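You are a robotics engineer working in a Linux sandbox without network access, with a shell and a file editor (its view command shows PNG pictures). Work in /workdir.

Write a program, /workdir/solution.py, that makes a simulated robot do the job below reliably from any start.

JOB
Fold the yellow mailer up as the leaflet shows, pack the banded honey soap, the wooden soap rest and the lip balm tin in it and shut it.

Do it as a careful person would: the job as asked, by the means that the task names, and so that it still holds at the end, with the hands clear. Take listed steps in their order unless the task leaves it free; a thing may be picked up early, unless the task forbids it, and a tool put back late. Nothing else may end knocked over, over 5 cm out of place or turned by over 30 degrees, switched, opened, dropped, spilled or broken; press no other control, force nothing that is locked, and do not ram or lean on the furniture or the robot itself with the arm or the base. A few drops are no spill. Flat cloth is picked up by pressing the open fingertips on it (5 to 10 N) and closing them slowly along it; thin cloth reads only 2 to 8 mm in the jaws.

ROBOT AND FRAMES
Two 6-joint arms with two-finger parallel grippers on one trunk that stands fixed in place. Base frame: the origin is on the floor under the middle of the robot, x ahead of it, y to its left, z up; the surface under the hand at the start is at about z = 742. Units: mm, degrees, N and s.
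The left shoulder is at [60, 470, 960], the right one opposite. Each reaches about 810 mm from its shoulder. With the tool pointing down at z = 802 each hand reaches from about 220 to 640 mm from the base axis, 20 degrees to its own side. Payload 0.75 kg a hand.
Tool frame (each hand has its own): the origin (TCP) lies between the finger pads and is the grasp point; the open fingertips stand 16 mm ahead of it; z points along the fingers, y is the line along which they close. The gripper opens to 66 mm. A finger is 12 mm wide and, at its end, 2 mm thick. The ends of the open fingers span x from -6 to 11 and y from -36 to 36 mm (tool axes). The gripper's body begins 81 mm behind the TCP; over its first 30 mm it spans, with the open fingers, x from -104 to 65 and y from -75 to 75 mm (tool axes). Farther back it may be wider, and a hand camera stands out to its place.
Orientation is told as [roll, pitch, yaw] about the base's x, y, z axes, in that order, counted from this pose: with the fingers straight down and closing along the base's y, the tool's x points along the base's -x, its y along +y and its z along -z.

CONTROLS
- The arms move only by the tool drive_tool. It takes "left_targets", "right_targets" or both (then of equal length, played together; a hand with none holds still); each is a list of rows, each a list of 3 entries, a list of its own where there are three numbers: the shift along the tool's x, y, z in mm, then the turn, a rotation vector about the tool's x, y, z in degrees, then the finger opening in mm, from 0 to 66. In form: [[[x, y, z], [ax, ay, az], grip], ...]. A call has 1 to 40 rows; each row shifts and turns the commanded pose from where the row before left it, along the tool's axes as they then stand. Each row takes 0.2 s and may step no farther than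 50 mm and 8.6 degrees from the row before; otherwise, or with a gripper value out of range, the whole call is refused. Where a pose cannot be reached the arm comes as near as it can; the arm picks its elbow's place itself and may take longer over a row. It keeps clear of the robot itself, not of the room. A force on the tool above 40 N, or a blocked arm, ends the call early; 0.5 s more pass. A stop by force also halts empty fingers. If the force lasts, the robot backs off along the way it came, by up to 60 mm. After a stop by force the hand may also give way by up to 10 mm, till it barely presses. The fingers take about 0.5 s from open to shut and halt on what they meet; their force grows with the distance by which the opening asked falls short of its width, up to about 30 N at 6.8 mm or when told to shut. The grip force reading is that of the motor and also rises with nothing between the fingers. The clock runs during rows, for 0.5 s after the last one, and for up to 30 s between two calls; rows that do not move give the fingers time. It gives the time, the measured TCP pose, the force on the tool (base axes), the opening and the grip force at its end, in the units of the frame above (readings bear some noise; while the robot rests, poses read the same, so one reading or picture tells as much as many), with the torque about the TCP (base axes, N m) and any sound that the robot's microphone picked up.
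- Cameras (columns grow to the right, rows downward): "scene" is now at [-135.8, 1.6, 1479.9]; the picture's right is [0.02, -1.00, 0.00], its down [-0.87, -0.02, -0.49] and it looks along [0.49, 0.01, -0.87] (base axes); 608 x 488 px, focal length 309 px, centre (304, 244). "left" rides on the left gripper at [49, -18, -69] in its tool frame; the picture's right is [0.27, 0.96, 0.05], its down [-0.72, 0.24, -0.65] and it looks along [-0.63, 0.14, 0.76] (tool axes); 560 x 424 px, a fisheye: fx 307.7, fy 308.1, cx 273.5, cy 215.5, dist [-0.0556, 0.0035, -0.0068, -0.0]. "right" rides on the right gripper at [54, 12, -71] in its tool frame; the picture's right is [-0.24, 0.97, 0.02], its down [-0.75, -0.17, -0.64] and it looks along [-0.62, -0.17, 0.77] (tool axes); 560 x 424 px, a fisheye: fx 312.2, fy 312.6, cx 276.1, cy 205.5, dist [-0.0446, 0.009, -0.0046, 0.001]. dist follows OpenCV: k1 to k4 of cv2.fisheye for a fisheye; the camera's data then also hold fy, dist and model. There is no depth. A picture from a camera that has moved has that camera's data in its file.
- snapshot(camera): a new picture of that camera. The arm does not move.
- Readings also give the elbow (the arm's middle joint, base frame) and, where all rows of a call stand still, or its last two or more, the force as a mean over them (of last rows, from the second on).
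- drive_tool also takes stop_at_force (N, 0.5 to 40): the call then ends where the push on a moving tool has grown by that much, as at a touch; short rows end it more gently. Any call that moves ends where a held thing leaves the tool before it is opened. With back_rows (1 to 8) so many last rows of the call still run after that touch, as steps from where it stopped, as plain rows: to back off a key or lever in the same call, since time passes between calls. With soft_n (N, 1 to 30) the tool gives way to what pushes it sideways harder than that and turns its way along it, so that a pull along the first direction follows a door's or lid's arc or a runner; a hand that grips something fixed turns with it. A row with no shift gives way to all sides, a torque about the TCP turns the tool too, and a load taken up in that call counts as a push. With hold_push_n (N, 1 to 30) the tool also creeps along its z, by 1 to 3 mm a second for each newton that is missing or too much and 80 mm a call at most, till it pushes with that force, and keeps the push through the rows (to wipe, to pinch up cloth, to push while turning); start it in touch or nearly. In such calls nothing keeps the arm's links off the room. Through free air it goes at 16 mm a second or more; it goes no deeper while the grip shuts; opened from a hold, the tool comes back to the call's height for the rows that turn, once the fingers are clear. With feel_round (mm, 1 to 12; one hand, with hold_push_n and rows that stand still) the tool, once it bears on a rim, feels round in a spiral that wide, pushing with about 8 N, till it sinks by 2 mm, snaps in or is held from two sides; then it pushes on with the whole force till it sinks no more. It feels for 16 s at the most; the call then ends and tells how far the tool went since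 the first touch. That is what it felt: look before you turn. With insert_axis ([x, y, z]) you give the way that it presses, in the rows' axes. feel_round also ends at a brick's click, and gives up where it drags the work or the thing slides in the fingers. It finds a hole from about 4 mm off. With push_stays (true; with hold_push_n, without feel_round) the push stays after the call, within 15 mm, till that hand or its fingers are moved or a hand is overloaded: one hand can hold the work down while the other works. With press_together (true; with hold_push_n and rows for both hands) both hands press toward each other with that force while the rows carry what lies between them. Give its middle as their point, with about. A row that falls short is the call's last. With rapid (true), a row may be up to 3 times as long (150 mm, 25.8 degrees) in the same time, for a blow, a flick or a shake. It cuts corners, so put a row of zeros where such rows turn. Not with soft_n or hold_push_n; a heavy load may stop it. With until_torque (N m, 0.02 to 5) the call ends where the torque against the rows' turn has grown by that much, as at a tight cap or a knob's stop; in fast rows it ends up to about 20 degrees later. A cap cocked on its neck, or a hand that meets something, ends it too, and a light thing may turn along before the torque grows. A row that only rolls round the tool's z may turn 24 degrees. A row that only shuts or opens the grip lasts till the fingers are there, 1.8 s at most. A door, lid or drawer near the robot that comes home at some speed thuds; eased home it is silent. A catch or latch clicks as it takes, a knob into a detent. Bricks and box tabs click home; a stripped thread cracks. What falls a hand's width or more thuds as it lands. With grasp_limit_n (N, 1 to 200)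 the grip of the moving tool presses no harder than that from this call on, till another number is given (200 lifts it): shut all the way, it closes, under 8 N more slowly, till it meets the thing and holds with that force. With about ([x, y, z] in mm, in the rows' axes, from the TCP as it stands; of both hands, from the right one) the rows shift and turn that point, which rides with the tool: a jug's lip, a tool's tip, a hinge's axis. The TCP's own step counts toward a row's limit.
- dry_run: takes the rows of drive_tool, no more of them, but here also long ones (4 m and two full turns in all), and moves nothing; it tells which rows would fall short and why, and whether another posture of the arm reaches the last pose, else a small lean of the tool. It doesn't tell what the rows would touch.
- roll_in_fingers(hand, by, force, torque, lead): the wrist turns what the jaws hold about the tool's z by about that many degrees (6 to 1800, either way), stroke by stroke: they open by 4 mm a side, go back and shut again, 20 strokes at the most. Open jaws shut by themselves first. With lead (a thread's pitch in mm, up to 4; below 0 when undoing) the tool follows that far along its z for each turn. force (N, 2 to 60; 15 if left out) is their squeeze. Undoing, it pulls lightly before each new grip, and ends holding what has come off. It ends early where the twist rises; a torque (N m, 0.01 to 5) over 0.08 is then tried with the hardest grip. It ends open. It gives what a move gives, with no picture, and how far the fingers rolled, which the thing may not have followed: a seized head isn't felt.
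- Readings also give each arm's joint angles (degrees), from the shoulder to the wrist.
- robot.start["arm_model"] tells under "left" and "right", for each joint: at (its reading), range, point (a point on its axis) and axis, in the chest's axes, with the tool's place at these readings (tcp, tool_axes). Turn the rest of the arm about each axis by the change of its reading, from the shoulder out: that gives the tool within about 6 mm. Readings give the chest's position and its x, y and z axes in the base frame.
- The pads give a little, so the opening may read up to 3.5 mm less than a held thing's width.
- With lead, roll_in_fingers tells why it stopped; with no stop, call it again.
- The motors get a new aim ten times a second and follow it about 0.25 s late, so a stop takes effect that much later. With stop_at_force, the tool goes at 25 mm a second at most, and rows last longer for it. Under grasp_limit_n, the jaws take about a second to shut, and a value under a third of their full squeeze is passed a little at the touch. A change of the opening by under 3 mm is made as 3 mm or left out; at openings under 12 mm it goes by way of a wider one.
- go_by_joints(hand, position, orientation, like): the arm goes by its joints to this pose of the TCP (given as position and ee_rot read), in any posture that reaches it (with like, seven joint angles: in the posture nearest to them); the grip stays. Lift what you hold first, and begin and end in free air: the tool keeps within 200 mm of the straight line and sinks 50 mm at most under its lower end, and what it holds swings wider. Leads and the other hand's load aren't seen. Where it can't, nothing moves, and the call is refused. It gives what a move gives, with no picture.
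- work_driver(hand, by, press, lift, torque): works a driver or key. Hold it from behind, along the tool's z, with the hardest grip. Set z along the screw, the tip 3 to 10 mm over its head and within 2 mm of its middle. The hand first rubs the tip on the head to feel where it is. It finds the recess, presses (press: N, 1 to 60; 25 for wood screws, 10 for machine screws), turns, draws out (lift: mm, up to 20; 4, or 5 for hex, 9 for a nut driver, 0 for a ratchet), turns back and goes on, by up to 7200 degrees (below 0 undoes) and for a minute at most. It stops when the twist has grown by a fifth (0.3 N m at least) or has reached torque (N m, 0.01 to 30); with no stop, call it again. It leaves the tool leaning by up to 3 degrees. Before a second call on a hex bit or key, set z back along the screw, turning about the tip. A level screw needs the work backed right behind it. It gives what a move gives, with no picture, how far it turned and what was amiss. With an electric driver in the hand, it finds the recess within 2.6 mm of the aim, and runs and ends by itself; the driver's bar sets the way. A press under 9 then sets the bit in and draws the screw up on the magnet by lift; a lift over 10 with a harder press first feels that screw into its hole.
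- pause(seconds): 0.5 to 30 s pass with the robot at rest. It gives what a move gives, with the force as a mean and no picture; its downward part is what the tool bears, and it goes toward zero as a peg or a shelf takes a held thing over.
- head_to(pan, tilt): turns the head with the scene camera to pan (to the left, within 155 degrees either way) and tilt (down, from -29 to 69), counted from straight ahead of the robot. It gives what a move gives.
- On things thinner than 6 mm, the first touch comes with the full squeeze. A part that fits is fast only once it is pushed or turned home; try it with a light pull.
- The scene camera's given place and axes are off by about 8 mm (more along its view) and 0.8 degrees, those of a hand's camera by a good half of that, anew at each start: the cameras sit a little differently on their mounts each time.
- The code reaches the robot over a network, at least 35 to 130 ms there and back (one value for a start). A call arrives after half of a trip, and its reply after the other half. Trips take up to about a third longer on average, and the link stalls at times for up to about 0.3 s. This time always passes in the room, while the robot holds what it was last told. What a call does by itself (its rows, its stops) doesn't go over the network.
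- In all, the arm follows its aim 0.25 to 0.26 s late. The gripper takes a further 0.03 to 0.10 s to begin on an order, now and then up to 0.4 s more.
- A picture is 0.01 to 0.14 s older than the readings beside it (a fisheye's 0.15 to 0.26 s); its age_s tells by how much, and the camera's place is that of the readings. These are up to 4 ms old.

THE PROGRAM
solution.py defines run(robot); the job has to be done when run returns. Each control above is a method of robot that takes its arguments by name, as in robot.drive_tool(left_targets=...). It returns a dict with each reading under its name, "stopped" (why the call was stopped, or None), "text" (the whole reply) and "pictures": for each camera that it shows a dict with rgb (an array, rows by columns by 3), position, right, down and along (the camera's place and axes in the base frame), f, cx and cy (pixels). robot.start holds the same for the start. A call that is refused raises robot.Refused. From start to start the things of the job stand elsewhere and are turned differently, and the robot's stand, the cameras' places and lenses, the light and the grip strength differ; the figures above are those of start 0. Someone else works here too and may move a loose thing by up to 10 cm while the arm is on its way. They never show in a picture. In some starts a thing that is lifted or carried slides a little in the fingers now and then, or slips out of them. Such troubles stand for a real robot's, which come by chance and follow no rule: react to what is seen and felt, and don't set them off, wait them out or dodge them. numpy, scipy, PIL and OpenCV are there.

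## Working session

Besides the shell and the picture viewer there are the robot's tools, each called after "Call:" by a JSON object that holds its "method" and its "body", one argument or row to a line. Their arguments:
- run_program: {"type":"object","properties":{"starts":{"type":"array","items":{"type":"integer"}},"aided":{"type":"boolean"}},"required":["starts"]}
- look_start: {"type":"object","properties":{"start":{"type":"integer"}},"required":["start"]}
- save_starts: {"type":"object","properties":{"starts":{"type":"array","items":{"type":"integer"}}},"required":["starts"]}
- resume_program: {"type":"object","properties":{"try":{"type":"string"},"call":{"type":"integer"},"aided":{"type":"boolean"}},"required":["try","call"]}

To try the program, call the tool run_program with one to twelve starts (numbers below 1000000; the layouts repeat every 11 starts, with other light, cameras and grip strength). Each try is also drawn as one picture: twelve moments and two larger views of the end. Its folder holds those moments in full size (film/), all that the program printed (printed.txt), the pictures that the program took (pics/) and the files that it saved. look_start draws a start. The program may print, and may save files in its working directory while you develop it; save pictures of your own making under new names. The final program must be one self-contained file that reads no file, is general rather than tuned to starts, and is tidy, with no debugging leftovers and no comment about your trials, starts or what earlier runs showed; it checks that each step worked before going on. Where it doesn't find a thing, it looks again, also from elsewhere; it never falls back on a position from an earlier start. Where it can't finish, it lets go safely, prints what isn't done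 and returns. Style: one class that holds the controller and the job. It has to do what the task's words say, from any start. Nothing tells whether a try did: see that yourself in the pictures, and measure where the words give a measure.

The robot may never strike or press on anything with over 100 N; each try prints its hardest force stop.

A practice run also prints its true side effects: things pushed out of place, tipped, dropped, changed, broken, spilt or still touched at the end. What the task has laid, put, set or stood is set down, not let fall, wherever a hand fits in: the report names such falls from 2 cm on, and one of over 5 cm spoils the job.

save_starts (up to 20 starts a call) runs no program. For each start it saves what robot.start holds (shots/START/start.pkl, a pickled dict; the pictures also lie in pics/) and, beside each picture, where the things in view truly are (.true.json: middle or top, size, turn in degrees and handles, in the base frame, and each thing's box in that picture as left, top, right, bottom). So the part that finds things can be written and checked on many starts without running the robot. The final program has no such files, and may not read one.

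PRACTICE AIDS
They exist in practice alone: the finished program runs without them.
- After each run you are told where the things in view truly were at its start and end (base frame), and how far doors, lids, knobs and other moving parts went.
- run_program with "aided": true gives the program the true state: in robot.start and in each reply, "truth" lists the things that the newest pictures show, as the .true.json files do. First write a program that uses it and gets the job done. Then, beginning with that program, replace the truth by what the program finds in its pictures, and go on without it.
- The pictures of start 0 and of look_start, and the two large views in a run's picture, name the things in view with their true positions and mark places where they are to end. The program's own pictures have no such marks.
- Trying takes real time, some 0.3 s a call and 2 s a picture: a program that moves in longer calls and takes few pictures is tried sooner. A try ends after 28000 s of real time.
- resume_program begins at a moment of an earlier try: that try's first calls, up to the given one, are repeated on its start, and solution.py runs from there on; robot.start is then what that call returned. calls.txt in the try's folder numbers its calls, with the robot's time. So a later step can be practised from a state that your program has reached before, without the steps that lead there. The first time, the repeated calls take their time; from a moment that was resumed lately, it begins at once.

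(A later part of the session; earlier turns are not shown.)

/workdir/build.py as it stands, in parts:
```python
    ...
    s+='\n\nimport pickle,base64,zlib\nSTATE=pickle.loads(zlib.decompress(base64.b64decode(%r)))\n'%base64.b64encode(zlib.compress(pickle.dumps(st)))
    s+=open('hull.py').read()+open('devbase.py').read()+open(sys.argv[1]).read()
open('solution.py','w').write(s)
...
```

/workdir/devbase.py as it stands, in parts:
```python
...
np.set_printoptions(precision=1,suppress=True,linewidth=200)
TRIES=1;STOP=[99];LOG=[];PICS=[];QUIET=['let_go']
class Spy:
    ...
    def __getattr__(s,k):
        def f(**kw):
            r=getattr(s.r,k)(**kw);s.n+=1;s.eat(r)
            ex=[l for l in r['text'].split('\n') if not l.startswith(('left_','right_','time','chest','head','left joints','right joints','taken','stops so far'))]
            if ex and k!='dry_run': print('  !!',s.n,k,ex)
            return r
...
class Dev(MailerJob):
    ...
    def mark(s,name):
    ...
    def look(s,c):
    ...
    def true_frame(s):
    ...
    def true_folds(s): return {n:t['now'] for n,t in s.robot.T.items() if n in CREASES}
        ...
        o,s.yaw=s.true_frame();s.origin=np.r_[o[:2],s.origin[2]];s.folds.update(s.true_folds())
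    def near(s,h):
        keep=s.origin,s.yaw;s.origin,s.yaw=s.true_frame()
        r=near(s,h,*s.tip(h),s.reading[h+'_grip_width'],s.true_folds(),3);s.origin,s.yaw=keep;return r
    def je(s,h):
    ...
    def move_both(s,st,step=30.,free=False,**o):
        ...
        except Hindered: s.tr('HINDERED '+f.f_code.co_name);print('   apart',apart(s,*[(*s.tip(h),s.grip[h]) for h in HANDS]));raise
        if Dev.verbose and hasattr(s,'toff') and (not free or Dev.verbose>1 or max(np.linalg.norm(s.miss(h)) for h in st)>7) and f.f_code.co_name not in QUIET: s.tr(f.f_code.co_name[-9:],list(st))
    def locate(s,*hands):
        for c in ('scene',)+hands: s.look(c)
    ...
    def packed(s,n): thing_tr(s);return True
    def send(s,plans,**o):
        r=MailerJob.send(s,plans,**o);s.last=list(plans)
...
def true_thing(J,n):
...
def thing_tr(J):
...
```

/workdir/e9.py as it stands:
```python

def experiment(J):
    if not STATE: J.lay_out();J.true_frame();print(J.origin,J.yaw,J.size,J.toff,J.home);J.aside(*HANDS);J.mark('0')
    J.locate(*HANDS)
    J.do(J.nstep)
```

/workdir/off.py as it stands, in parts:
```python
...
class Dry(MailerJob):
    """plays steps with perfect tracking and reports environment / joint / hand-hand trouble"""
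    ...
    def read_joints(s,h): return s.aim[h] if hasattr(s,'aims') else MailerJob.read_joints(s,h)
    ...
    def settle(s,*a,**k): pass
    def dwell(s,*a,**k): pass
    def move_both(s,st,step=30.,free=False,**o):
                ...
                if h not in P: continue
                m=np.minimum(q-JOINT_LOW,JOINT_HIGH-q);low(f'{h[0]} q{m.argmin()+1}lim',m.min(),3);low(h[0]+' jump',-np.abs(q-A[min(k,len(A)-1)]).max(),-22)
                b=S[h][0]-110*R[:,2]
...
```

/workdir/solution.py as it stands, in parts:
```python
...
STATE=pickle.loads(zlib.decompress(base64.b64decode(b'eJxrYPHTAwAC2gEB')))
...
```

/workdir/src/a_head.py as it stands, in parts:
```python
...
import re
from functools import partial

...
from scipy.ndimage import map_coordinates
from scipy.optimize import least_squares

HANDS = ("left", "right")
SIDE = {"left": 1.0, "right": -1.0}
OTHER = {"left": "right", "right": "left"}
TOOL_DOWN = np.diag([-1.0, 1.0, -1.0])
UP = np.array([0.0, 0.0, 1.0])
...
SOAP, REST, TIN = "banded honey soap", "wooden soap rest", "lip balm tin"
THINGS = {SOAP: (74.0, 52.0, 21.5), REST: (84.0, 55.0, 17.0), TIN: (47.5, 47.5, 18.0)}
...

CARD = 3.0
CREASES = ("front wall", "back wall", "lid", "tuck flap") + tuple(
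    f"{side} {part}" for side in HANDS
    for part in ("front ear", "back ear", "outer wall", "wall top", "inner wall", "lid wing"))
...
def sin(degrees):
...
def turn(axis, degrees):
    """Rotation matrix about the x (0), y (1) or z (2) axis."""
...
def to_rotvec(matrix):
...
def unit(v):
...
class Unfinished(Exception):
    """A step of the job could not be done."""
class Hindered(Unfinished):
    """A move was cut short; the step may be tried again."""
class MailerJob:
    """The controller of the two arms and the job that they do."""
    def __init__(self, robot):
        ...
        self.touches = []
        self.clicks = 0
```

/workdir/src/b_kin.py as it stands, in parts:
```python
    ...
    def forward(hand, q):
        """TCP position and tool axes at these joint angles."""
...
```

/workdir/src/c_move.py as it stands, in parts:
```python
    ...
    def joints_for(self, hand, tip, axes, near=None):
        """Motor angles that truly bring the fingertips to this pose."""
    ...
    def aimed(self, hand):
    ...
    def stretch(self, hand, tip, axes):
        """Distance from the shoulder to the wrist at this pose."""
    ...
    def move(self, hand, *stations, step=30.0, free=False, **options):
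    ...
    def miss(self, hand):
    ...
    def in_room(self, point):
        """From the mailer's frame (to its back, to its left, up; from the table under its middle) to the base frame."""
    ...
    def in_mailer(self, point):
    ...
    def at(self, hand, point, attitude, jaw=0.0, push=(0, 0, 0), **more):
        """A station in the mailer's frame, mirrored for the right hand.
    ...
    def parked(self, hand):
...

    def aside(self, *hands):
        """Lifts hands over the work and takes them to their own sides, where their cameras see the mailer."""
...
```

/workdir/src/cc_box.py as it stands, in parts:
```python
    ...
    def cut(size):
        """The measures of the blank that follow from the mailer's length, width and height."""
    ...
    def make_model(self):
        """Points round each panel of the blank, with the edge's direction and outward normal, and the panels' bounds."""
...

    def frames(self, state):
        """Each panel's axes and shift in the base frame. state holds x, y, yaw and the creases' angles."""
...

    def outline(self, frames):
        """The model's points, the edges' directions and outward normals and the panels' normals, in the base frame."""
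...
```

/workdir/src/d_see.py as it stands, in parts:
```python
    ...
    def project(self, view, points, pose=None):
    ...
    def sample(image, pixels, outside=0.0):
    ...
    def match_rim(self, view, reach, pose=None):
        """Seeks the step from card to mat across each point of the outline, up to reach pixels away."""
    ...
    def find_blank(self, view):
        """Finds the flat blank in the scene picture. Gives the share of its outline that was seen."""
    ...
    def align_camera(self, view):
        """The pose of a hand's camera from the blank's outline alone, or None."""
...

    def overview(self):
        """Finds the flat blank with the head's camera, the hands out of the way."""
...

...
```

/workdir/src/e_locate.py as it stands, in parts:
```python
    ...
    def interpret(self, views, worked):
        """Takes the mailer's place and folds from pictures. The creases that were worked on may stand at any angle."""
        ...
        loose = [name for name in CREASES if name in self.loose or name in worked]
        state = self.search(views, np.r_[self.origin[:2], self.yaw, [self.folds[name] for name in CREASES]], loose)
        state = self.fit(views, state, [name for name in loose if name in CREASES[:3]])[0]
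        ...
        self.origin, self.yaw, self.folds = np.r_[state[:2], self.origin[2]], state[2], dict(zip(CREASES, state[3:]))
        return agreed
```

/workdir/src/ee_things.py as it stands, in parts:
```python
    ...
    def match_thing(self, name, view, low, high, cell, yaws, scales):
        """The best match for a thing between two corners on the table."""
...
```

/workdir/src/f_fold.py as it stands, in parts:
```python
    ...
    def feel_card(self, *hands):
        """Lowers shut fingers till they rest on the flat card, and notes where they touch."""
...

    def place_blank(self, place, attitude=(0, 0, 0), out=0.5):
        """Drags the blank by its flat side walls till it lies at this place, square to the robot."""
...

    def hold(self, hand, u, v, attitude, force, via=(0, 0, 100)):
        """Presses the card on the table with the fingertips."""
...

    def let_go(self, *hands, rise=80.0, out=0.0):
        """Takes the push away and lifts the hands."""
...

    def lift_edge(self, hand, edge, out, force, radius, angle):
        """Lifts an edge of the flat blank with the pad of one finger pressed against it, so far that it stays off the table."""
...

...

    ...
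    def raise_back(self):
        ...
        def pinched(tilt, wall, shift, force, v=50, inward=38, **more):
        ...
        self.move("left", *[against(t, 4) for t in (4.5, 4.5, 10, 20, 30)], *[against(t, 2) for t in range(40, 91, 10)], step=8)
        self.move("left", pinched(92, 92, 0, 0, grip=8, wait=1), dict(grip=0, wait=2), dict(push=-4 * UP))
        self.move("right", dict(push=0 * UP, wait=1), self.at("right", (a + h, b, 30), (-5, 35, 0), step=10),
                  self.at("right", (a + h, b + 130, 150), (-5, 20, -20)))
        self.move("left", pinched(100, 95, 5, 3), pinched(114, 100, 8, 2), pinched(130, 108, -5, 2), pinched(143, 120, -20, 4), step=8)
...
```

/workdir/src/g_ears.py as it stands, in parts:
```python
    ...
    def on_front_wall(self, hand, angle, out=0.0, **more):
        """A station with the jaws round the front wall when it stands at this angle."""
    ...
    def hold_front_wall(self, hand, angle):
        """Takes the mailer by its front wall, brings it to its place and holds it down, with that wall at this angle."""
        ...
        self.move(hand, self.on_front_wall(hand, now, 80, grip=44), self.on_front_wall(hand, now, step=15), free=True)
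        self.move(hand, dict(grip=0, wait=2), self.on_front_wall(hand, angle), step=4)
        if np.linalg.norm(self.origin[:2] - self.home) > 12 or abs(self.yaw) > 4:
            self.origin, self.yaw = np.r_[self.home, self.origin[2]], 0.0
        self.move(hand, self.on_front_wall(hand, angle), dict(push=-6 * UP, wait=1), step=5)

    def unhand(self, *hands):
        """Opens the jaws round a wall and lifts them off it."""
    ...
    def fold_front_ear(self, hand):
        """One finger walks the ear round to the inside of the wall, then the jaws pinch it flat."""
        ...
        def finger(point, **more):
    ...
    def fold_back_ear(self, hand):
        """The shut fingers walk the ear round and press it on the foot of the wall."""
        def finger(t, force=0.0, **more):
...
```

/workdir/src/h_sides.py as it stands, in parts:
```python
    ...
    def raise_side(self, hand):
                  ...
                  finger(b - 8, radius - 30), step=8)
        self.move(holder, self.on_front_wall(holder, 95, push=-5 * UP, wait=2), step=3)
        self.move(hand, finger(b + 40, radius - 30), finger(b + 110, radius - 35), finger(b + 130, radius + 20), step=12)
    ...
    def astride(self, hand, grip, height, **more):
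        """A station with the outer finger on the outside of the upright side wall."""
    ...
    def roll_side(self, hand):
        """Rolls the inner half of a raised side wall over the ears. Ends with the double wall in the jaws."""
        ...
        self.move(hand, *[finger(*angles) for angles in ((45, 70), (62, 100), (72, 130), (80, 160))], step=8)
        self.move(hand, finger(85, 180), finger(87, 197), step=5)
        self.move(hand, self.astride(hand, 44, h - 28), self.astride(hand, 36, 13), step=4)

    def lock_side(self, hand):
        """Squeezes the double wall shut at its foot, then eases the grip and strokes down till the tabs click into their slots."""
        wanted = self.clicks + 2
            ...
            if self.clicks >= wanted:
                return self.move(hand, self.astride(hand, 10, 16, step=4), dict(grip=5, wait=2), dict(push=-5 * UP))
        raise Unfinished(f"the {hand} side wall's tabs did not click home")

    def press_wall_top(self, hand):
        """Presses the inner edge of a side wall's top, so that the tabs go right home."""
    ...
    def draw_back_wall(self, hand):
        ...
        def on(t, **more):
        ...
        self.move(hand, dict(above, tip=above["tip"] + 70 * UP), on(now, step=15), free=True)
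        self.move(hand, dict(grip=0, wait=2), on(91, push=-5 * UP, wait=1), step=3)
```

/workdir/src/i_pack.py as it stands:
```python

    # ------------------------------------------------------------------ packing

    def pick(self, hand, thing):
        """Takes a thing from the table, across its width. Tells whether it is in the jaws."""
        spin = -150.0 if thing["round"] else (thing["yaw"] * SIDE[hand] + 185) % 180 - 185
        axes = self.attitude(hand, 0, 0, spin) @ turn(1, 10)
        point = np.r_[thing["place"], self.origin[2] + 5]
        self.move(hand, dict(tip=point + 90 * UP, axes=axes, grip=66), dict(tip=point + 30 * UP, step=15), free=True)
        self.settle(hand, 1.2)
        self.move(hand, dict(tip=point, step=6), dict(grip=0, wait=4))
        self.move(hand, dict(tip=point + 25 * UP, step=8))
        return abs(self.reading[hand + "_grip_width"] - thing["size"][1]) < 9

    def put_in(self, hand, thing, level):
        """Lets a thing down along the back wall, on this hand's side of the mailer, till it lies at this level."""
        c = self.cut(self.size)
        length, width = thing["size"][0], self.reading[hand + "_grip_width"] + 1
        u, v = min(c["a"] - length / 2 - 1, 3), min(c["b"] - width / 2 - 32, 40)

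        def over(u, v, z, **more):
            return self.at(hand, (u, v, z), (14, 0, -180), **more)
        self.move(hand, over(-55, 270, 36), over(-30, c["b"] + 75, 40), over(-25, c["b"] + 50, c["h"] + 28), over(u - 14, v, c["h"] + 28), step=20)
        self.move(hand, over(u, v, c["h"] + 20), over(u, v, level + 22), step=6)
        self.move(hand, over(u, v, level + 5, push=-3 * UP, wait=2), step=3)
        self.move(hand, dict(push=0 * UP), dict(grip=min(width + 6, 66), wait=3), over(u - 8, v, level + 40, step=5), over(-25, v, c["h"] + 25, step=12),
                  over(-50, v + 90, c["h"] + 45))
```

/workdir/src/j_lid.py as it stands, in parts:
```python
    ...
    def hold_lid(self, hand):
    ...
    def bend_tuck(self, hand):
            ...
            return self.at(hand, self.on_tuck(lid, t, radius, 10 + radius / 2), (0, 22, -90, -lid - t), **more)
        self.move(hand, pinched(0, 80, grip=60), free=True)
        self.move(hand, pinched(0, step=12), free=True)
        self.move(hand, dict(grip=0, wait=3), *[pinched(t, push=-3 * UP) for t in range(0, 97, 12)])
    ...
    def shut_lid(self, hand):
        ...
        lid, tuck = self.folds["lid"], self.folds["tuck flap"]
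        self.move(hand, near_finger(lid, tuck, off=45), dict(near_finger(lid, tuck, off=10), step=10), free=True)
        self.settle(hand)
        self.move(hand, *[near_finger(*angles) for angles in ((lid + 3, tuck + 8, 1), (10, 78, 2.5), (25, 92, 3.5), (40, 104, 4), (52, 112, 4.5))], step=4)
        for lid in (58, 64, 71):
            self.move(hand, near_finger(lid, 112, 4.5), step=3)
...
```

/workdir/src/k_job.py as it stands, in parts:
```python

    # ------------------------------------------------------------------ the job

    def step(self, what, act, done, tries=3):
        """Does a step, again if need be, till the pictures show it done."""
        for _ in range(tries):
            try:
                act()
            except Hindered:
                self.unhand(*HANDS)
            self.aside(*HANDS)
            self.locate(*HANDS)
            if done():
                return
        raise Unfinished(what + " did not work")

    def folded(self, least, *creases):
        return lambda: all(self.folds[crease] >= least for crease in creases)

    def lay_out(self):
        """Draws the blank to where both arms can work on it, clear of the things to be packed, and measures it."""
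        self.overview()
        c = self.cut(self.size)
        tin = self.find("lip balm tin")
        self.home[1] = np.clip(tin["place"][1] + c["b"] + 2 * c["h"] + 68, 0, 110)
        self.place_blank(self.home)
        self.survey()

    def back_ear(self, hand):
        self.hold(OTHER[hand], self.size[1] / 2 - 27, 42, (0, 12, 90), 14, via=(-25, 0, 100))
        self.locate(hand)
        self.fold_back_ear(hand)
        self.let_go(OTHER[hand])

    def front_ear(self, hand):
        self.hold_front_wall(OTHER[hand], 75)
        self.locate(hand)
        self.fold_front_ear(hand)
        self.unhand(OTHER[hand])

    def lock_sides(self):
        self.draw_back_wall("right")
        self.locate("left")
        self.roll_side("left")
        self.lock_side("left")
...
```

```bash
cd /workdir && python3 - <<'E'
def sub(f,*pairs):
    s=open(f).read()
    for a,b in pairs:
        if isinstance(a,tuple):
            i=s.index(a[0]);j=s.index(a[1],i) if a[1] else len(s);s=s[:i]+b+s[j:]
        else:
            assert a in s,(f,a);s=s.replace(a,b)
    open(f,'w').write(s)
import inspect
open('ed.py','w').write('''def sub(f,*pairs):
    """pairs: (old,new) or ((from,upto|None),new)"""
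    f=f if '.' in f else __import__('glob').glob(f'/workdir/src/{f}_*')[0];s=open(f).read()
    for a,b in pairs:
        if isinstance(a,tuple):
            i=s.index(a[0]);j=s.index(a[1],i) if a[1] else len(s);s=s[:i]+b+s[j:]
        else:
            assert a in s,(f,a);s=s.replace(a,b)
    open(f,'w').write(s)
''')
from ed import sub
sub('a',("        self.clicks = 0\n","        self.clicks = 0\n        self.loose = set()\n        self.model = self.make_model()\n        self.gaze = GAZES[0]\n        self.packed = {}\n"),
 ("CARD = 3.0\n","GAZES = ((3, 55), (25, 55), (-20, 55), (3, 40))  # the head's pan and tilt\n\nCARD = 3.0\n"))
sub('c',(('    def aside',None),'''    def lookout(self, hand):
        """The hand's place at its own side, from which its camera sees the mailer."""
        return dict(tip=np.array([335.0, 265 * SIDE[hand] + 0.8 * self.origin[1], self.origin[2] + 165]), axes=self.attitude(hand, 5, 25, -75))

    def aside(self, *hands):
        """Lifts hands over the work and takes them to their lookouts."""
        self.move_both({h: [dict(tip=self.aimed(h)[0] + 30 * UP), self.lookout(h), dict(grip=66, wait=2)] for h in hands}, step=40, free=True)

    def park(self):
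        self.move_both({h: [dict(tip=np.r_[self.aimed(h)[0][:2], 1030.0]), self.parked(h)] for h in HANDS}, step=40, free=True)

    def go_by_joints(self, hand, tip, axes):
        q = self.joints_for(hand, tip, axes)
        position, axes = self.forward(hand, q)
        m = axes @ TOOL_DOWN
        angles = np.degrees([np.arctan2(m[2, 1], m[2, 2]), -np.arcsin(m[2, 0]), np.arctan2(m[1, 0], m[0, 0])])
        like = np.insert(q * np.where([1, 0, 0, 1, 0, 1], -SIDE[hand], 1), 2, 0)
        self.reading = self.robot.go_by_joints(hand=hand, position=position.tolist(), orientation=angles.tolist(), like=like.tolist())
        self.command[hand] = self.aim[hand] = self.read_joints(hand)

    def back_off(self):
        """After a move was cut short: lets go of the card and brings both hands to their lookouts in their usual posture."""
        for hand in HANDS:
            with suppress(Hindered):
                self.move(hand, dict(tip=self.tip(hand)[0], grip=max(self.grip[hand], 24), wait=2))
        for hand in sorted(HANDS, key=lambda h: -self.tip(h)[0][2]):
            lookout = self.lookout(hand)
            above = self.tip(hand)[0] + (8, 0, 100)
            for tip in (above, np.r_[lookout["tip"][:2], max(above[2], lookout["tip"][2] + 50)]):
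                with suppress(Hindered):
                    self.move(hand, dict(tip=tip), step=12)
            with suppress(self.robot.Refused):
                self.go_by_joints(hand, lookout["tip"] + 50 * UP, lookout["axes"])

'''))
sub('a',("from functools","from contextlib import suppress\nfrom functools"))
sub('d',(('    def overview',None),'''    def turn_head(self, gaze):
        self.robot.head_to(pan=gaze[0], tilt=gaze[1])
        self.dwell(0.5)

    def overview(self):
        """Finds the flat blank with the head's camera, the hands out of the way."""
        self.park()
        for self.gaze in GAZES:
            self.turn_head(self.gaze)
            scene = self.look("scene")
            if self.find_blank(scene) > 0.5:
                return scene
        raise Unfinished("the flat mailer was not found")

    def views_of_blank(self, hand):
        """Pictures of the blank from several postures of an arm, each with the outline that was found in it."""
        stands = [((-20, 110, 200), (-10, -10, -90)), ((30, 190, 90), (0, 35, -90)), ((90, 70, 110), (5, 5, -170)),
                  ((-60, 90, 110), (25, 0, -40)), ((-50, 80, 130), (-15, 25, 0)), ((0, 20, 140), (0, 15, 75)),
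                  ((-45, 265, 165), (5, 25, -75))]
        for offset, attitude in stands:
            tip, axes = self.origin + np.array(offset) * [1, SIDE[hand], 1], self.attitude(hand, *attitude)
            tip[0] = np.clip(tip[0], 300, 470)
            while self.stretch(hand, tip, axes) > 580:
                tip[1] += 5 * SIDE[hand]
            self.move(hand, dict(tip=tip, axes=axes, grip=66, wait=2), step=40, free=True)
            view = self.look(hand)
            pose = self.align_camera(view)
            if pose:
                yield view, self.match_rim(view, 2, pose)
        self.move(hand, self.parked(hand), step=40, free=True)

    def survey(self):
        """Measures the blank and, from pictures of it, how far each arm and camera is from its readings."""
        for _ in range(3):
            scene = self.overview()
            seen = [list(self.views_of_blank(hand)) for hand in HANDS]
            match = self.match_rim(scene, 2)
            unmoved = self.match_rim(self.look("scene"), 2)[0].sum() > 0.85 * match[0].sum()
            if unmoved and min(map(len, seen)) >= 4:
                views, matches = zip((scene, match), *seen[0], *seen[1])
                self.adjust(views, matches)
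                if self.adjust(views, [self.match_rim(v, 4) for v in views]) < 1:
                    self.model = self.make_model()
                    return
        raise Unfinished("the blank could not be measured")

'''))
sub('e',(('        return agreed\n',None),'''        return agreed

    def locate(self, *hands, worked=()):
        """Looks where the mailer is and how it is folded, with the head's camera and those of these hands."""
        views, before = [self.look(camera) for camera in ("scene",) + hands], self.origin
        self.agreed = self.interpret(views, worked)
        if self.agreed < 0.6 or np.linalg.norm(self.origin - before) > 12:
            self.agreed = self.interpret(views, worked)
        return views[0]

'''))
sub('a',("        self.loose = set()\n","        self.loose = set()\n        self.agreed = 0.0\n"))
open('src/ee_things.py','a').write('''    def spot(self, name, view, low=(210, -620), high=(720, 680)):
        return self.match_thing(name, view, low, high, 4.0, [0] if name == TIN else range(0, 180, 15), [1])

    def find(self, name):
        """Seeks a thing on the table, with the head turned several ways and then with the hands' cameras."""
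        self.park()
        thing = self.spot(name, self.look("scene"))
        if thing["score"] < 0.53:
            self.aside(*HANDS)
            sightings = [thing] + [self.spot(name, self.look(hand)) for hand in HANDS]
            for gaze in GAZES[1:] + (self.gaze,):
                self.turn_head(gaze)
                sightings.append(self.spot(name, self.look("scene")))
            thing = max(sightings, key=lambda sighting: sighting["score"])
        return thing if thing["score"] > 0.45 else None

    def pinpoint(self, hand, thing):
        """The thing's exact place and turn, from the camera of the hand above it."""
        name, view = thing["name"], self.look(hand)
        thing = self.spot(name, view, thing["place"] - 150, thing["place"] + 150)
        yaws = [0] if name == TIN else thing["yaw"] + np.arange(-10, 10.1, 2.5)
        return self.match_thing(name, view, thing["place"] - 76, thing["place"] + 76, 1.0, yaws, np.linspace(0.92, 1.1, 5))

''')
sub('f',(('    def place_blank','    def hold'),'''    def touch_blank(self):
        """Sets both hands' fingertips on the flat blank, one at each side. Gives the spots, in the mailer's frame."""
        c = self.cut(self.size)

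        def spot(hand):
            side_wall, back_ear = (self.in_room((u, (c["b"] + v) * SIDE[hand], 0)) for u, v in ((15, c["h"] / 2), (c["a"] + c["h"] / 2, 12)))
            return side_wall if side_wall[0] > 275 else back_ear
        self.move_both({h: [dict(tip=spot(h) + z * UP, axes=self.attitude(h, 0, 0, 0), grip=0, step=step)
                            for z, step in ((100, 40), (14 if self.touches else 32, 15))] for h in HANDS}, free=True)
        self.feel_card(*HANDS)
        return {h: self.in_mailer(self.tip(h)[0]) for h in HANDS}

    def drag_blank(self):
        """Drags the flat blank to its place, square to the robot."""
        spots = self.touch_blank()
        paths = {h: [dict(tip=self.in_room(spots[h]), push=-7 * UP, step=4, wait=2)] for h in HANDS}
        start, start_yaw = self.origin, self.yaw
        count = int(max(np.linalg.norm(self.home - start[:2]) + 2.3 * abs(start_yaw), 30) / 6)
        for share in np.arange(1, count + 1) / count:
            self.origin, self.yaw = start + share * np.r_[self.home - start[:2], 0], start_yaw * (1 - share)
            for hand, path in paths.items():
                tip = self.in_room(spots[hand])
                path.append(dict(tip=tip, axes=self.attitude(hand, 0, 0, 0), push=3.5 * unit(tip - path[-1]["tip"]) - 7 * UP))
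        self.move_both(paths)
        self.let_go(*HANDS)

'''),
('''dict(grip=0, wait=2), dict(push=-4 * UP))
''','''dict(grip=0, wait=2), dict(push=-4 * UP))
        self.expect_card("left")
'''),
('''    def lift_edge''','''    def expect_card(self, hand, layers=1):
        if self.reading[hand + "_grip_width"] < CARD * layers - 2.2:
            raise Hindered(f"the card is not in the {hand} hand's jaws")

    def lift_edge'''),
('''        self.locate("left")
        self.lift_edge''','''        self.locate("left")
        self.lift_edge'''))
sub('g',('''self.on_front_wall(hand, angle), step=4)
''','''self.on_front_wall(hand, angle), step=4)
        self.expect_card(hand)
        self.folds["front wall"] = angle
'''))
sub('h',("self.on_front_wall(holder, 95, push","self.on_front_wall(holder, 88, push"),("on(91, push","on(90, push"),
('''finger(87, 197), step=5)
''','''finger(87, 197), step=5)
        if self.miss(hand)[2] > 7:
            self.move(hand, finger(85, 170), finger(70, 120), step=6)
            raise Hindered("the inner wall caught on the way down")
'''),
('''                return self.move(hand, self.astride(hand, 10, 16, step=4), dict(grip=5, wait=2), dict(push=-5 * UP))
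        raise Unfinished(''','''                return self.move(hand, self.astride(hand, 10, 16, step=4))
        raise Hindered('''))
sub('j',('''        self.move(hand, near_finger(lid, tuck, off=45), dict(near_finger(lid, tuck, off=10), step=10), free=True)
''','''        above = near_finger(lid, tuck, off=45)
        self.move(hand, dict(above, tip=above["tip"] + (-20, 220 * SIDE[hand], 15)), above, dict(near_finger(lid, tuck, off=10), step=10), free=True)
'''),
(('        self.move(hand, *[near_finger(*angles)','        for lid in (58'),'''        self.move(hand, *[near_finger(max(down, lid + 3), max(bent, tuck + 8), force)
                          for down, bent, force in ((0, 0, 1), (10, 78, 2.5), (25, 92, 3.5), (40, 104, 4), (52, 112, 4.5))], step=4)
'''),
('''        self.move(hand, pinched(0, 80, grip=60), free=True)
''','''        above = pinched(0, 80, grip=60)
        self.move(hand, dict(above, tip=above["tip"] + (-50, 150 * SIDE[hand], 0)), above, free=True)
'''))
open('src/i_pack.py','w').write('''
    # ------------------------------------------------------------------ packing

    def holding(self, hand):
        return self.grip[hand] == 0 and self.reading[hand + "_grip_width"] > 30

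    def grasp_axes(self, hand, thing):
        """Tool axes with the jaws across the thing's width and the gripper's body clear of the mailer."""
        spin = (thing["yaw"] * SIDE[hand] + 195) % 180 - 195
        card = self.outline(self.frames(self.state()))[0]
        point = np.r_[thing["place"], self.origin[2]]
        body = np.array([(-110, 0, -130), (-70, 0, -130), (0, 65, -105), (0, -65, -105), (50, 0, -100), (0, 45, -50), (0, -45, -50)])

        def room(axes):
            if abs(self.joints_for(hand, point, axes)[5]) > 168:
                return -1
            return min(np.linalg.norm(card[:, None] - (point + body @ axes.T), axis=2).min(), 50)
        spins = (-150, -180, -110, -30, 20) if thing["name"] == TIN else (spin, spin + 180)
        return max((self.attitude(hand, 0, 0, spin) @ turn(1, 10) for spin in spins), key=room)

    def pick(self, hand, thing):
        """Takes a thing from the table and lifts it a little. Gives the thing as it was last seen."""
        for _ in range(5):
            point = np.r_[thing["place"], self.origin[2] + 5]
            above = dict(tip=point + 95 * UP, axes=self.grasp_axes(hand, thing), grip=66, step=20, wait=2)
            if np.linalg.norm(to_rotvec(self.aimed(hand)[1].T @ above["axes"])) > 20:
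                self.move(hand, dict(tip=np.r_[self.aimed(hand)[0][:2], point[2] + 240]), dict(above, tip=point + 240 * UP, wait=0), free=True)
            self.move(hand, above, free=True)
            before, thing = thing, self.pinpoint(hand, thing)
            if thing["score"] < 0.4:
                raise Hindered(f"the {thing['name']} is no longer where it was seen")
            if np.linalg.norm(thing["place"] - before["place"]) < 6 and abs(sin(thing["yaw"] - before["yaw"])) < 0.1:
                break
        point = np.r_[thing["place"], self.origin[2] + 5]
        axes = turn(2, (thing["yaw"] - before["yaw"] + 90) % 180 - 90) @ above["axes"]
        self.move(hand, dict(tip=point + 28 * UP, axes=axes), step=12, free=True)
        self.settle(hand, 1.2)
        self.move(hand, dict(tip=point), step=5)
        if self.miss(hand)[2] < 7:
            self.move(hand, dict(grip=0, wait=4))
            if abs(self.reading[hand + "_grip_width"] + 1 - thing["size"][1]) < 7:
                self.move(hand, dict(tip=point + 10 * UP), step=5)
                return thing
        self.move(hand, dict(grip=66, wait=3), above)
        raise Hindered(f"the fingers missed the {thing['name']}")

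    def carry(self, hand, *stations, step=15.0):
        for station in stations:
            self.move(hand, station, step=step)
            if not self.holding(hand):
                raise Hindered("a thing slipped out of the fingers")

    def set_down(self, hand, level=0.0):
        """Lowers what the hand holds till it rests at this level over the table, and opens the jaws a little."""
        self.move(hand, dict(tip=np.r_[self.aimed(hand)[0][:2], self.origin[2] + level + 5], push=-3 * UP, wait=2), step=3)
        self.move(hand, dict(push=0 * UP), dict(grip=min(self.reading[hand + "_grip_width"] + 7, 66), wait=3))

    def elbow_room(self, x, y):
        """How far these places on the table are from where the blank and the fingers will go."""
        c = self.cut(self.size)
        span = c["b"] + 2 * c["h"]
        u, v = x - self.home[0], np.abs(y - self.home[1])
        room = [np.hypot(np.maximum(np.maximum(front - u, u - back), 0), np.maximum(v - side, 0))
                for front, back, side in ((-60, 25, span + 50), (-130, 105, span + 12), (105, 290, c["b"] + c["h"]))]
        state = self.state()
        way = np.r_[self.home - state[:2], -state[2], np.zeros(len(CREASES))]
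        swept = np.vstack([self.outline(self.frames(state + share * way))[0][:, :2] for share in np.linspace(0.2, 1, 9)])
        return np.min(room + [cKDTree(swept).query(np.stack([x, y], -1))[0]], 0)

    def make_room(self):
        """Sets the things to be packed aside where they lie in the way of the folding."""
        for name in (TIN, REST, SOAP):
            self.step(f"setting the {name} aside", partial(self.set_aside, name), partial(self.out_of_way, name), check_first=True)

    def out_of_way(self, name):
        thing = self.find(name)
        return bool(thing) and self.elbow_room(*thing["place"]) > 0.55 * thing["size"][0]

    def set_aside(self, name):
        """Moves a thing to the nearest free place that is out of the way, its length pointing ahead."""
        thing = self.find(name)
        if not thing:
            raise Unfinished(f"the {name} was not found")
        view, radius = self.look("scene"), 0.55 * thing["size"][0]
        x, y = np.mgrid[180:720:4.0, -640:680:4.0]
        far = np.hypot(x - thing["place"][0], y - thing["place"][1])
        pixels = self.project(view, np.stack([x, y, np.full_like(x, self.origin[2])], -1))
        bare = (self.sample(view["mat"] | view["card"], pixels) > 0.5) | (far < radius + 25)
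        free = 4 * cv2.distanceTransform(cv2.medianBlur(bare.astype(np.uint8), 5), cv2.DIST_L2, 3)
        cost = (far + 30 * np.maximum(radius + 14 - self.elbow_room(x, y), 0) + 4 * np.maximum(radius + 45 - free, 0)
                + 30 * np.maximum(np.abs(x - 425) - 125, 0))
        best = np.unravel_index(cost.argmin(), cost.shape)
        hand = HANDS[int(thing["place"][1] < self.origin[1])]
        self.pick(hand, thing)
        axes = self.grasp_axes(hand, dict(thing, place=(x[best], y[best]), yaw=0))
        self.carry(hand, dict(tip=np.array([x[best], y[best], self.origin[2] + 15]), axes=axes), step=8)
        self.set_down(hand)
        self.move(hand, dict(tip=self.aimed(hand)[0] + 60 * UP, grip=66), step=8)

    def put_in(self, hand, thing):
        """Lets a thing down along the back wall: soap and rest each in its half of the mailer, the tin on the rest."""
        c, name = self.cut(self.size), thing["name"]
        u, v, level = min(c["a"] - thing["size"][0] / 2 - 1, 3), min(c["b"] - thing["size"][1] / 2 - 32, 40), CARD
        if name == TIN:
            u, v, level = np.array([1, SIDE[hand], 0]) * self.packed[REST] + (CARD + THINGS[REST][2]) * UP

        def over(u, v, z, **more):
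            return self.at(hand, (u, v, z), (14, 0, -180), **more)
        tip, axes = self.aimed(hand)
        self.carry(hand, dict(tip=tip + 25 * UP), step=8)
        if axes[0, 0] < 0.85 and abs(tip[1]) < 325:
            self.carry(hand, dict(tip=np.array([min(tip[0], 510), 325 * SIDE[hand], tip[2] + 25])))
        self.carry(hand, over(-55, 270, 40), over(-30, c["b"] + 75, 40), over(-25, c["b"] + 50, c["h"] + 30), over(u - 14, v, c["h"] + 30), step=20)
        for shift in (0, 6, -6, 12):
            self.carry(hand, over(u + shift, v, c["h"] + 22), over(u + shift, v, c["h"] - 8), step=6)
            if self.miss(hand)[2] < 6:
                break
        self.carry(hand, over(u + shift, v, level + 22), step=6)
        self.set_down(hand, level)
        self.packed[name] = self.in_mailer(self.tip(hand)[0])
        self.move(hand, over(u - 8, v, level + 40, step=5), over(-25, v, c["h"] + 25, step=12), over(-50, v + 90, c["h"] + 45))

    def pack(self, name):
        thing = self.find(name)
        if not thing:
            raise Unfinished(f"the {name} was not found")
        hand = HANDS[int(thing["place"][1] < self.origin[1])]
        self.put_in(hand, self.pick(hand, thing))

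    def lies_inside(self, name):
        """Whether something other than card shows where the thing was put."""
        if name not in self.packed:
            return False
        view = self.look("scene")
        spots = self.packed[name] + np.stack(np.meshgrid(range(0, 15, 2), range(-14, 15, 2), THINGS[name][2] - 5), -1)
        return self.sample(view["yellow"] < 45, self.project(view, self.in_room(spots))).mean() > 0.4
''')
sub('a',("from scipy.optimize import least_squares\n","from scipy.optimize import least_squares\nfrom scipy.spatial import cKDTree\n"))
sub('cc',("    def frames(",'''    def state(self):
        return np.r_[self.origin[:2], self.yaw, [self.folds[name] for name in CREASES]]

    def frames('''))
sub('e',("np.r_[self.origin[:2], self.yaw, [self.folds[name] for name in CREASES]]","self.state()"))
open('src/k_job.py','w').write('''
    # ------------------------------------------------------------------ the job

    def step(self, what, act, done, check_first=False):
        """Does a step, again if need be, till it is seen to be done."""
        if check_first and done():
            return
        for _ in range(4):
            try:
                act()
                self.aside(*HANDS)
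            except Hindered:
                self.let_go_safely()
            if done():
                return
        raise Unfinished(what + " did not work")

    def let_go_safely(self):
        for hand in filter(self.holding, HANDS):
            with suppress(Hindered):
                self.move(hand, dict(tip=np.r_[self.tip(hand)[0][:2], self.origin[2] + 3]), step=4, stop_at_force=12)
            self.move(hand, dict(grip=66, wait=3))
        self.back_off()
        self.aside(*HANDS)

    def fold(self, act, crease, least, expected):
        """Folds a crease till it rests at the least angle or more. expected tells how the creases it moves should come to rest."""
        def done():
            self.folds.update(expected)
            self.locate(*HANDS, worked=tuple(expected))
            return self.folds[crease] >= least and self.agreed > 0.5
        self.step("folding the " + crease, act, done)

    def in_place(self):
        self.aside(*HANDS)
        self.locate(*HANDS)
        return np.abs(self.origin[:2] - self.home).max() < 7 and abs(self.yaw) < 2.5

    def lay_out(self):
        """Measures the blank and draws it to where both arms can work on it."""
        self.overview()
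        self.touch_blank()
        self.let_go(*HANDS)
        self.survey()
        self.home = np.array([272 + self.size[1] / 2 + self.size[2], 0.0])
        self.make_room()
        self.step("drawing the blank into place", self.drag_blank, self.in_place, check_first=True)
        self.survey()
        self.step("drawing the blank into place", self.drag_blank, self.in_place, check_first=True)
        self.home[0] = 380

    def back_wall(self):
        self.fold(self.raise_back, "back wall", 40, {"back wall": 58, "front wall": 58})
        self.loose = {"front wall", "back wall"}

    def front_wall(self):
        self.fold(self.raise_front, "front wall", 76, {"front wall": 85, "left front ear": -30, "right front ear": -30})

    def back_ear(self, hand):
        def act():
            self.hold(OTHER[hand], self.size[1] / 2 - 27, 42, (0, 12, 90), 14, via=(-25, 0, 100))
            self.locate(hand)
            self.fold_back_ear(hand)
            self.let_go(OTHER[hand])
        self.fold(act, hand + " back ear", 75, {hand + " back ear": 92})
        self.folds[hand + " back ear"] = 92

    def front_ear(self, hand):
        def act():
            self.hold_front_wall(OTHER[hand], 75)
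            self.locate(hand)
            self.fold_front_ear(hand)
            self.unhand(OTHER[hand])
        self.fold(act, hand + " front ear", 75, {hand + " front ear": 92})
        self.folds[hand + " front ear"] = 92

    def outer_wall(self, hand):
        self.fold(partial(self.raise_side, hand), hand + " outer wall", 30, {hand + " outer wall": 45, "front wall": 88})
        self.loose |= {hand + " outer wall", hand + " wall top"}

    def inner_wall(self, hand):
        holder, creases = OTHER[hand], [hand + part for part in (" outer wall", " wall top", " inner wall")]

        def act():
            self.folds[creases[2]] = 10
            if holder + " outer wall" not in self.loose:
                self.hold_front_wall(holder, 88)
            else:
                if not 85 <= self.folds["front wall"] <= 90:
                    self.hold_front_wall(holder, 90 if self.folds["front wall"] < 85 else 86)
                    self.unhand(holder)
                    self.aside(holder)
                    self.locate(*HANDS, worked=["front wall"])
                self.draw_back_wall(holder)
                self.folds["back wall"] = 90
            self.locate(hand)
            self.roll_side(hand)
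            self.lock_side(hand)
            self.unhand(hand)
            self.press_wall_top(hand)
            self.unhand(holder)

        def done():
            self.loose -= set(creases)
            self.folds.update(dict.fromkeys(creases, 90))
            self.locate(*HANDS)
            if self.clicks >= clicks + 2 and self.agreed > 0.65:
                return True
            self.loose |= set(creases[:2])
            self.folds.update(zip(creases, (50, 45, 30)))
            self.locate(*HANDS, worked=creases)
            return False
        clicks = self.clicks
        self.step(f"locking the {hand} side wall", act, done)

    def contents(self, name):
        self.loose = {"lid"}
        self.folds.update({"front wall": 90, "back wall": 90})
        self.step("packing the " + name, partial(self.pack, name), lambda: self.locate(*HANDS) and self.lies_inside(name))

    def wing(self, hand):
        def act():
            self.hold_lid(OTHER[hand])
            self.locate(hand)
            self.fold_wing(hand)
            self.unhand(OTHER[hand])
        self.fold(act, hand + " lid wing", 92, {hand + " lid wing": 105})

    def tuck_flap(self):
        def act():
            self.hold_side("right")
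            self.locate("left")
            self.bend_tuck("left")
            self.let_go("right", rise=30, out=50)
        self.fold(act, "tuck flap", 30, {"tuck flap": 52})

    def lid(self):
        def act():
            self.hold_side("right")
            self.locate("left")
            self.shut_lid("left")

        def done():
            self.folds.update({"lid": 90, "tuck flap": 90})
            self.locate(*HANDS, worked=["lid"])
            if self.folds["lid"] > 85 and self.agreed > 0.6:
                return True
            self.locate(*HANDS, worked=["tuck flap", "lid", "tuck flap"])
            return False
        self.step("shutting the lid", act, done)

    def stages(self):
        """The job in the leaflet's order."""
        yield "raise the back wall", self.back_wall
        yield "raise the front wall", self.front_wall
        for hand in HANDS[::-1]:
            yield f"fold in the {hand} back ear", partial(self.back_ear, hand)
            yield f"fold in the {hand} front ear", partial(self.front_ear, hand)
        for hand in HANDS[::-1]:
            yield f"raise the {hand} side", partial(self.outer_wall, hand)
        for hand in HANDS:
            yield f"lock the {hand} side", partial(self.inner_wall, hand)
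        for name in THINGS:
            yield f"pack the {name}", partial(self.contents, name)
        for hand in HANDS:
            yield f"fold the {hand} wing", partial(self.wing, hand)
        yield "fold the tuck flap", self.tuck_flap
        yield "shut the lid", self.lid
''')
sub('devbase.py',(('    def locate','    def send'),'''    nstep=0
    def locate(s,*hands,worked=()):
        r=MailerJob.locate(s,*hands,worked=worked)
        for v in s.views[-1-len(hands):]: v.update(truth=copy.deepcopy(s.robot.T),toff=getattr(s,'toff',None),group=s.robot.n,step=s.nstep,worked=worked,loose=set(s.loose))
        ab=lambda n:''.join(w[0] for w in n.split()) if n!='lid' else n
        o=f'{s.robot.n} loc a{s.agreed:.2f} {s.origin[0]:.0f},{s.origin[1]:.0f},{s.yaw:.0f} '+' '.join(f'{ab(n)}{s.folds[n]:.0f}' for n in CREASES if n in worked or n in s.loose)
        if hasattr(s,'toff'):
            c,y=s.true_frame();e=np.r_[(s.origin-c)[:2],2*(s.yaw-y)];tf=s.true_folds()
            x=(f' {e}' if np.abs(e).max()>3 else '')+''.join(f' {ab(n)}{s.folds[n]:.0f}/{tf[n]:.0f}' for n in tf if abs(s.folds[n]-tf[n])>(4 if n in CREASES[:3] else 18))
            if x: o+=' VERR'+x
        print(o);return r
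    def survey(s):
        MailerJob.survey(s);s.__dict__.pop('toff',None)
        if s.robot.T: s.true_frame()
        print('SURVEY',s.origin,round(s.yaw),s.size,s.robot.T and s.toff[0])
    def adjust(s,v,m): r=MailerJob.adjust(s,v,m);print('adjust',len(v),round(r,2));return r
    def pinpoint(s,h,t):
        r=MailerJob.pinpoint(s,h,t);o=f"{s.robot.n} pin {r['name'][-4:]} {t['score']:.2f}>{r['score']:.2f} {r['place']} y{r['yaw']:.0f} w{r['size'][1]:.0f}"
        if hasattr(s,'toff'): u=true_thing(s,r['name']);o+=f" err{r['place']-u['place']} y{(r['yaw']-u['yaw']+90)%180-90:.0f} w{u['size'][1]}"
        print(o);return r
    def step(s,what,act,done,**k):
        n=[0]
        def a():
            n[0]+=1
            if n[0]>1: print('RETRY',what)
            if n[0]>TRIES: raise Unfinished('dev stop')
            try: act()
            except Hindered as e: print(s.robot.n,'HINDERED:',e);raise
        MailerJob.step(s,what,a,done,**k)
'''),("TRIES=1","TRIES=3"),("        if m:\n","        if m and hasattr(s,'toff'):\n"),("    def near(s,h):\n","    def near(s,h):\n        if not hasattr(s,'toff'): return ''\n"),
("if Dev.verbose and hasattr(s,'toff') and","if Dev.verbose and"),("QUIET=['let_go']","QUIET=['let_go','feel_card','park','aside','views_of_blank','unhand']"),
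("for l in r['text'].split('\\n') if not","for l in r['text'].replace('; the commanded pose is now the measured one','').split('\\n') if not"))
open('e9.py','w').write('''
def experiment(J):
    if not STATE: print('>> -1');J.lay_out();J.mark('0')
    else: J.locate(*HANDS)
    for what,act in list(J.stages())[J.nstep:STOP[0]]:
        print('>>',J.nstep,what);act();J.nstep+=1;J.mark(str(J.nstep))
        if 'pack' in what and J.robot.T: thing_tr(J)
    print('DONE',J.nstep,{k:round(v) for k,v in J.true_folds().items() if abs(v-90)>5})
''')
E
cat > q <<'E'
#!/bin/bash
for d in $(ls -d /workdir/runs/* | tail -${1:-1}); do echo "## ${d##*/}"; awk '/^>> /{k=$2} /EXC|HINDERED|WRIST|RETRY|VERR|DONE|SURVEY/ || (/!!/ && !/held thing|click/){print k": "$0}' $d/printed.txt | sed 's/  */ /g; s/\[ /[/g; s/-0\b/0/g' | cut -c1-${2:-170} | head -${3:-14}; done
E
python3 build.py e9.py; cat > t.py <<'E'
from off import *
import off
for c in [(380,12,(214,114,62)),(388,-12,(186,99,54)),(372,-12,(186,113,54))]:
    D=Dry(*c,folds={'front wall':85,'back wall':58});D.expect_card=lambda*a:0;D.step=lambda w,a,d:(a(),D.aside(*HANDS));D.lock_side=lambda h:0;D.home=D.origin[:2].copy()
    for k,(w,a) in enumerate(D.stages()):
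        if 'pack' in w: continue
        if 'shut' in w: D.folds['tuck flap']=52
        a()
E
sed -i "s/low(h\[0\]+' jump'/low(h[0]+' q5',q[4],14);low(h[0]+' jump'/" off.py; python3 t.py
```

```text
## 380 12 (214, 114, 62)
fold_back_ear 7 23 {'r cam/table': 19}
fold_back_ear 8 12 {'hands cam/rail': 3}
fold_back_ear 9 23 {'hands cam/rail': 6}
fold_back_ear 7 23 {'l cam/table': 19}
fold_back_ear 8 12 {'hands rail/cam': 3}
fold_back_ear 9 23 {'hands rail/cam': 6}
unhand 2 9 {'hands d405/rail': 1}
aside 2 23 {'hands d405/rail': 1}
unhand 2 10 {'hands rail/d405': 1}
aside 2 23 {'hands rail/d405': 1}
## 388 -12 (186, 99, 54)
fold_back_ear 7 23 {'r cam/table': 19}
fold_back_ear 8 12 {'hands cam/rail': 1}
fold_back_ear 9 23 {'hands cam/rail': 1}
fold_front_ear 9 17 {'hands cam/cam': 12}
fold_front_ear 10 7 {'hands cam/cam': 12}
fold_front_ear 11 12 {'hands cam/cam': 12}
fold_back_ear 7 23 {'l cam/table': 19}
fold_back_ear 8 12 {'hands rail/cam': 1}
fold_back_ear 9 23 {'hands rail/cam': 1}
fold_front_ear 9 17 {'hands cam/cam': 12}
fold_front_ear 10 7 {'hands cam/cam': 12}
fold_front_ear 11 12 {'hands cam/cam': 12}
press_wall_top 4 19 {'hands d405/arm': 4}
let_go 2 6 {'hands d405/arm': 3}
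unhand 2 10 {'hands d405/arm': 3, 'hands d405/rail': 0}
aside 2 23 {'hands d405/rail': 0}
press_wall_top 4 19 {'hands arm/d405': 5}
let_go 2 6 {'hands arm/d405': 5}
unhand 2 9 {'hands arm/d405': 5, 'hands rail/d405': 0}
aside 2 23 {'hands rail/d405': 0}
shut_lid 21 4 {'hands cam/cam': 12}
shut_lid 22 3 {'hands cam/cam': 12}
let_go 2 7 {'hands cam/cam': 10}
## 372 -12 (186, 113, 54)
fold_back_ear 7 23 {'r cam/table': 19}
fold_back_ear 8 12 {'hands cam/rail': 1}
fold_back_ear 9 23 {'hands cam/rail': 1}
fold_front_ear 9 17 {'hands cam/cam': 12}
fold_front_ear 10 7 {'hands cam/cam': 12}
fold_front_ear 11 12 {'hands cam/cam': 12}
fold_back_ear 7 23 {'l cam/table': 19}
fold_back_ear 8 12 {'hands rail/cam': 1}
fold_back_ear 9 23 {'hands rail/cam': 1}
fold_front_ear 9 17 {'hands cam/cam': 12}
fold_front_ear 10 7 {'hands cam/cam': 12}
fold_front_ear 11 12 {'hands cam/cam': 12}
press_wall_top 4 19 {'hands d405/arm': 3}
let_go 2 6 {'hands d405/arm': 2}
unhand 2 9 {'hands d405/arm': 2, 'hands d405/rail': 2}
aside 2 23 {'hands d405/rail': 2}
press_wall_top 4 19 {'hands arm/d405': 3}
let_go 2 6 {'hands arm/d405': 3}
unhand 2 9 {'hands arm/d405': 3, 'hands rail/d405': 2}
aside 2 23 {'hands rail/d405': 2}
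let_go 2 7 {'hands cam/cam': 11}
```

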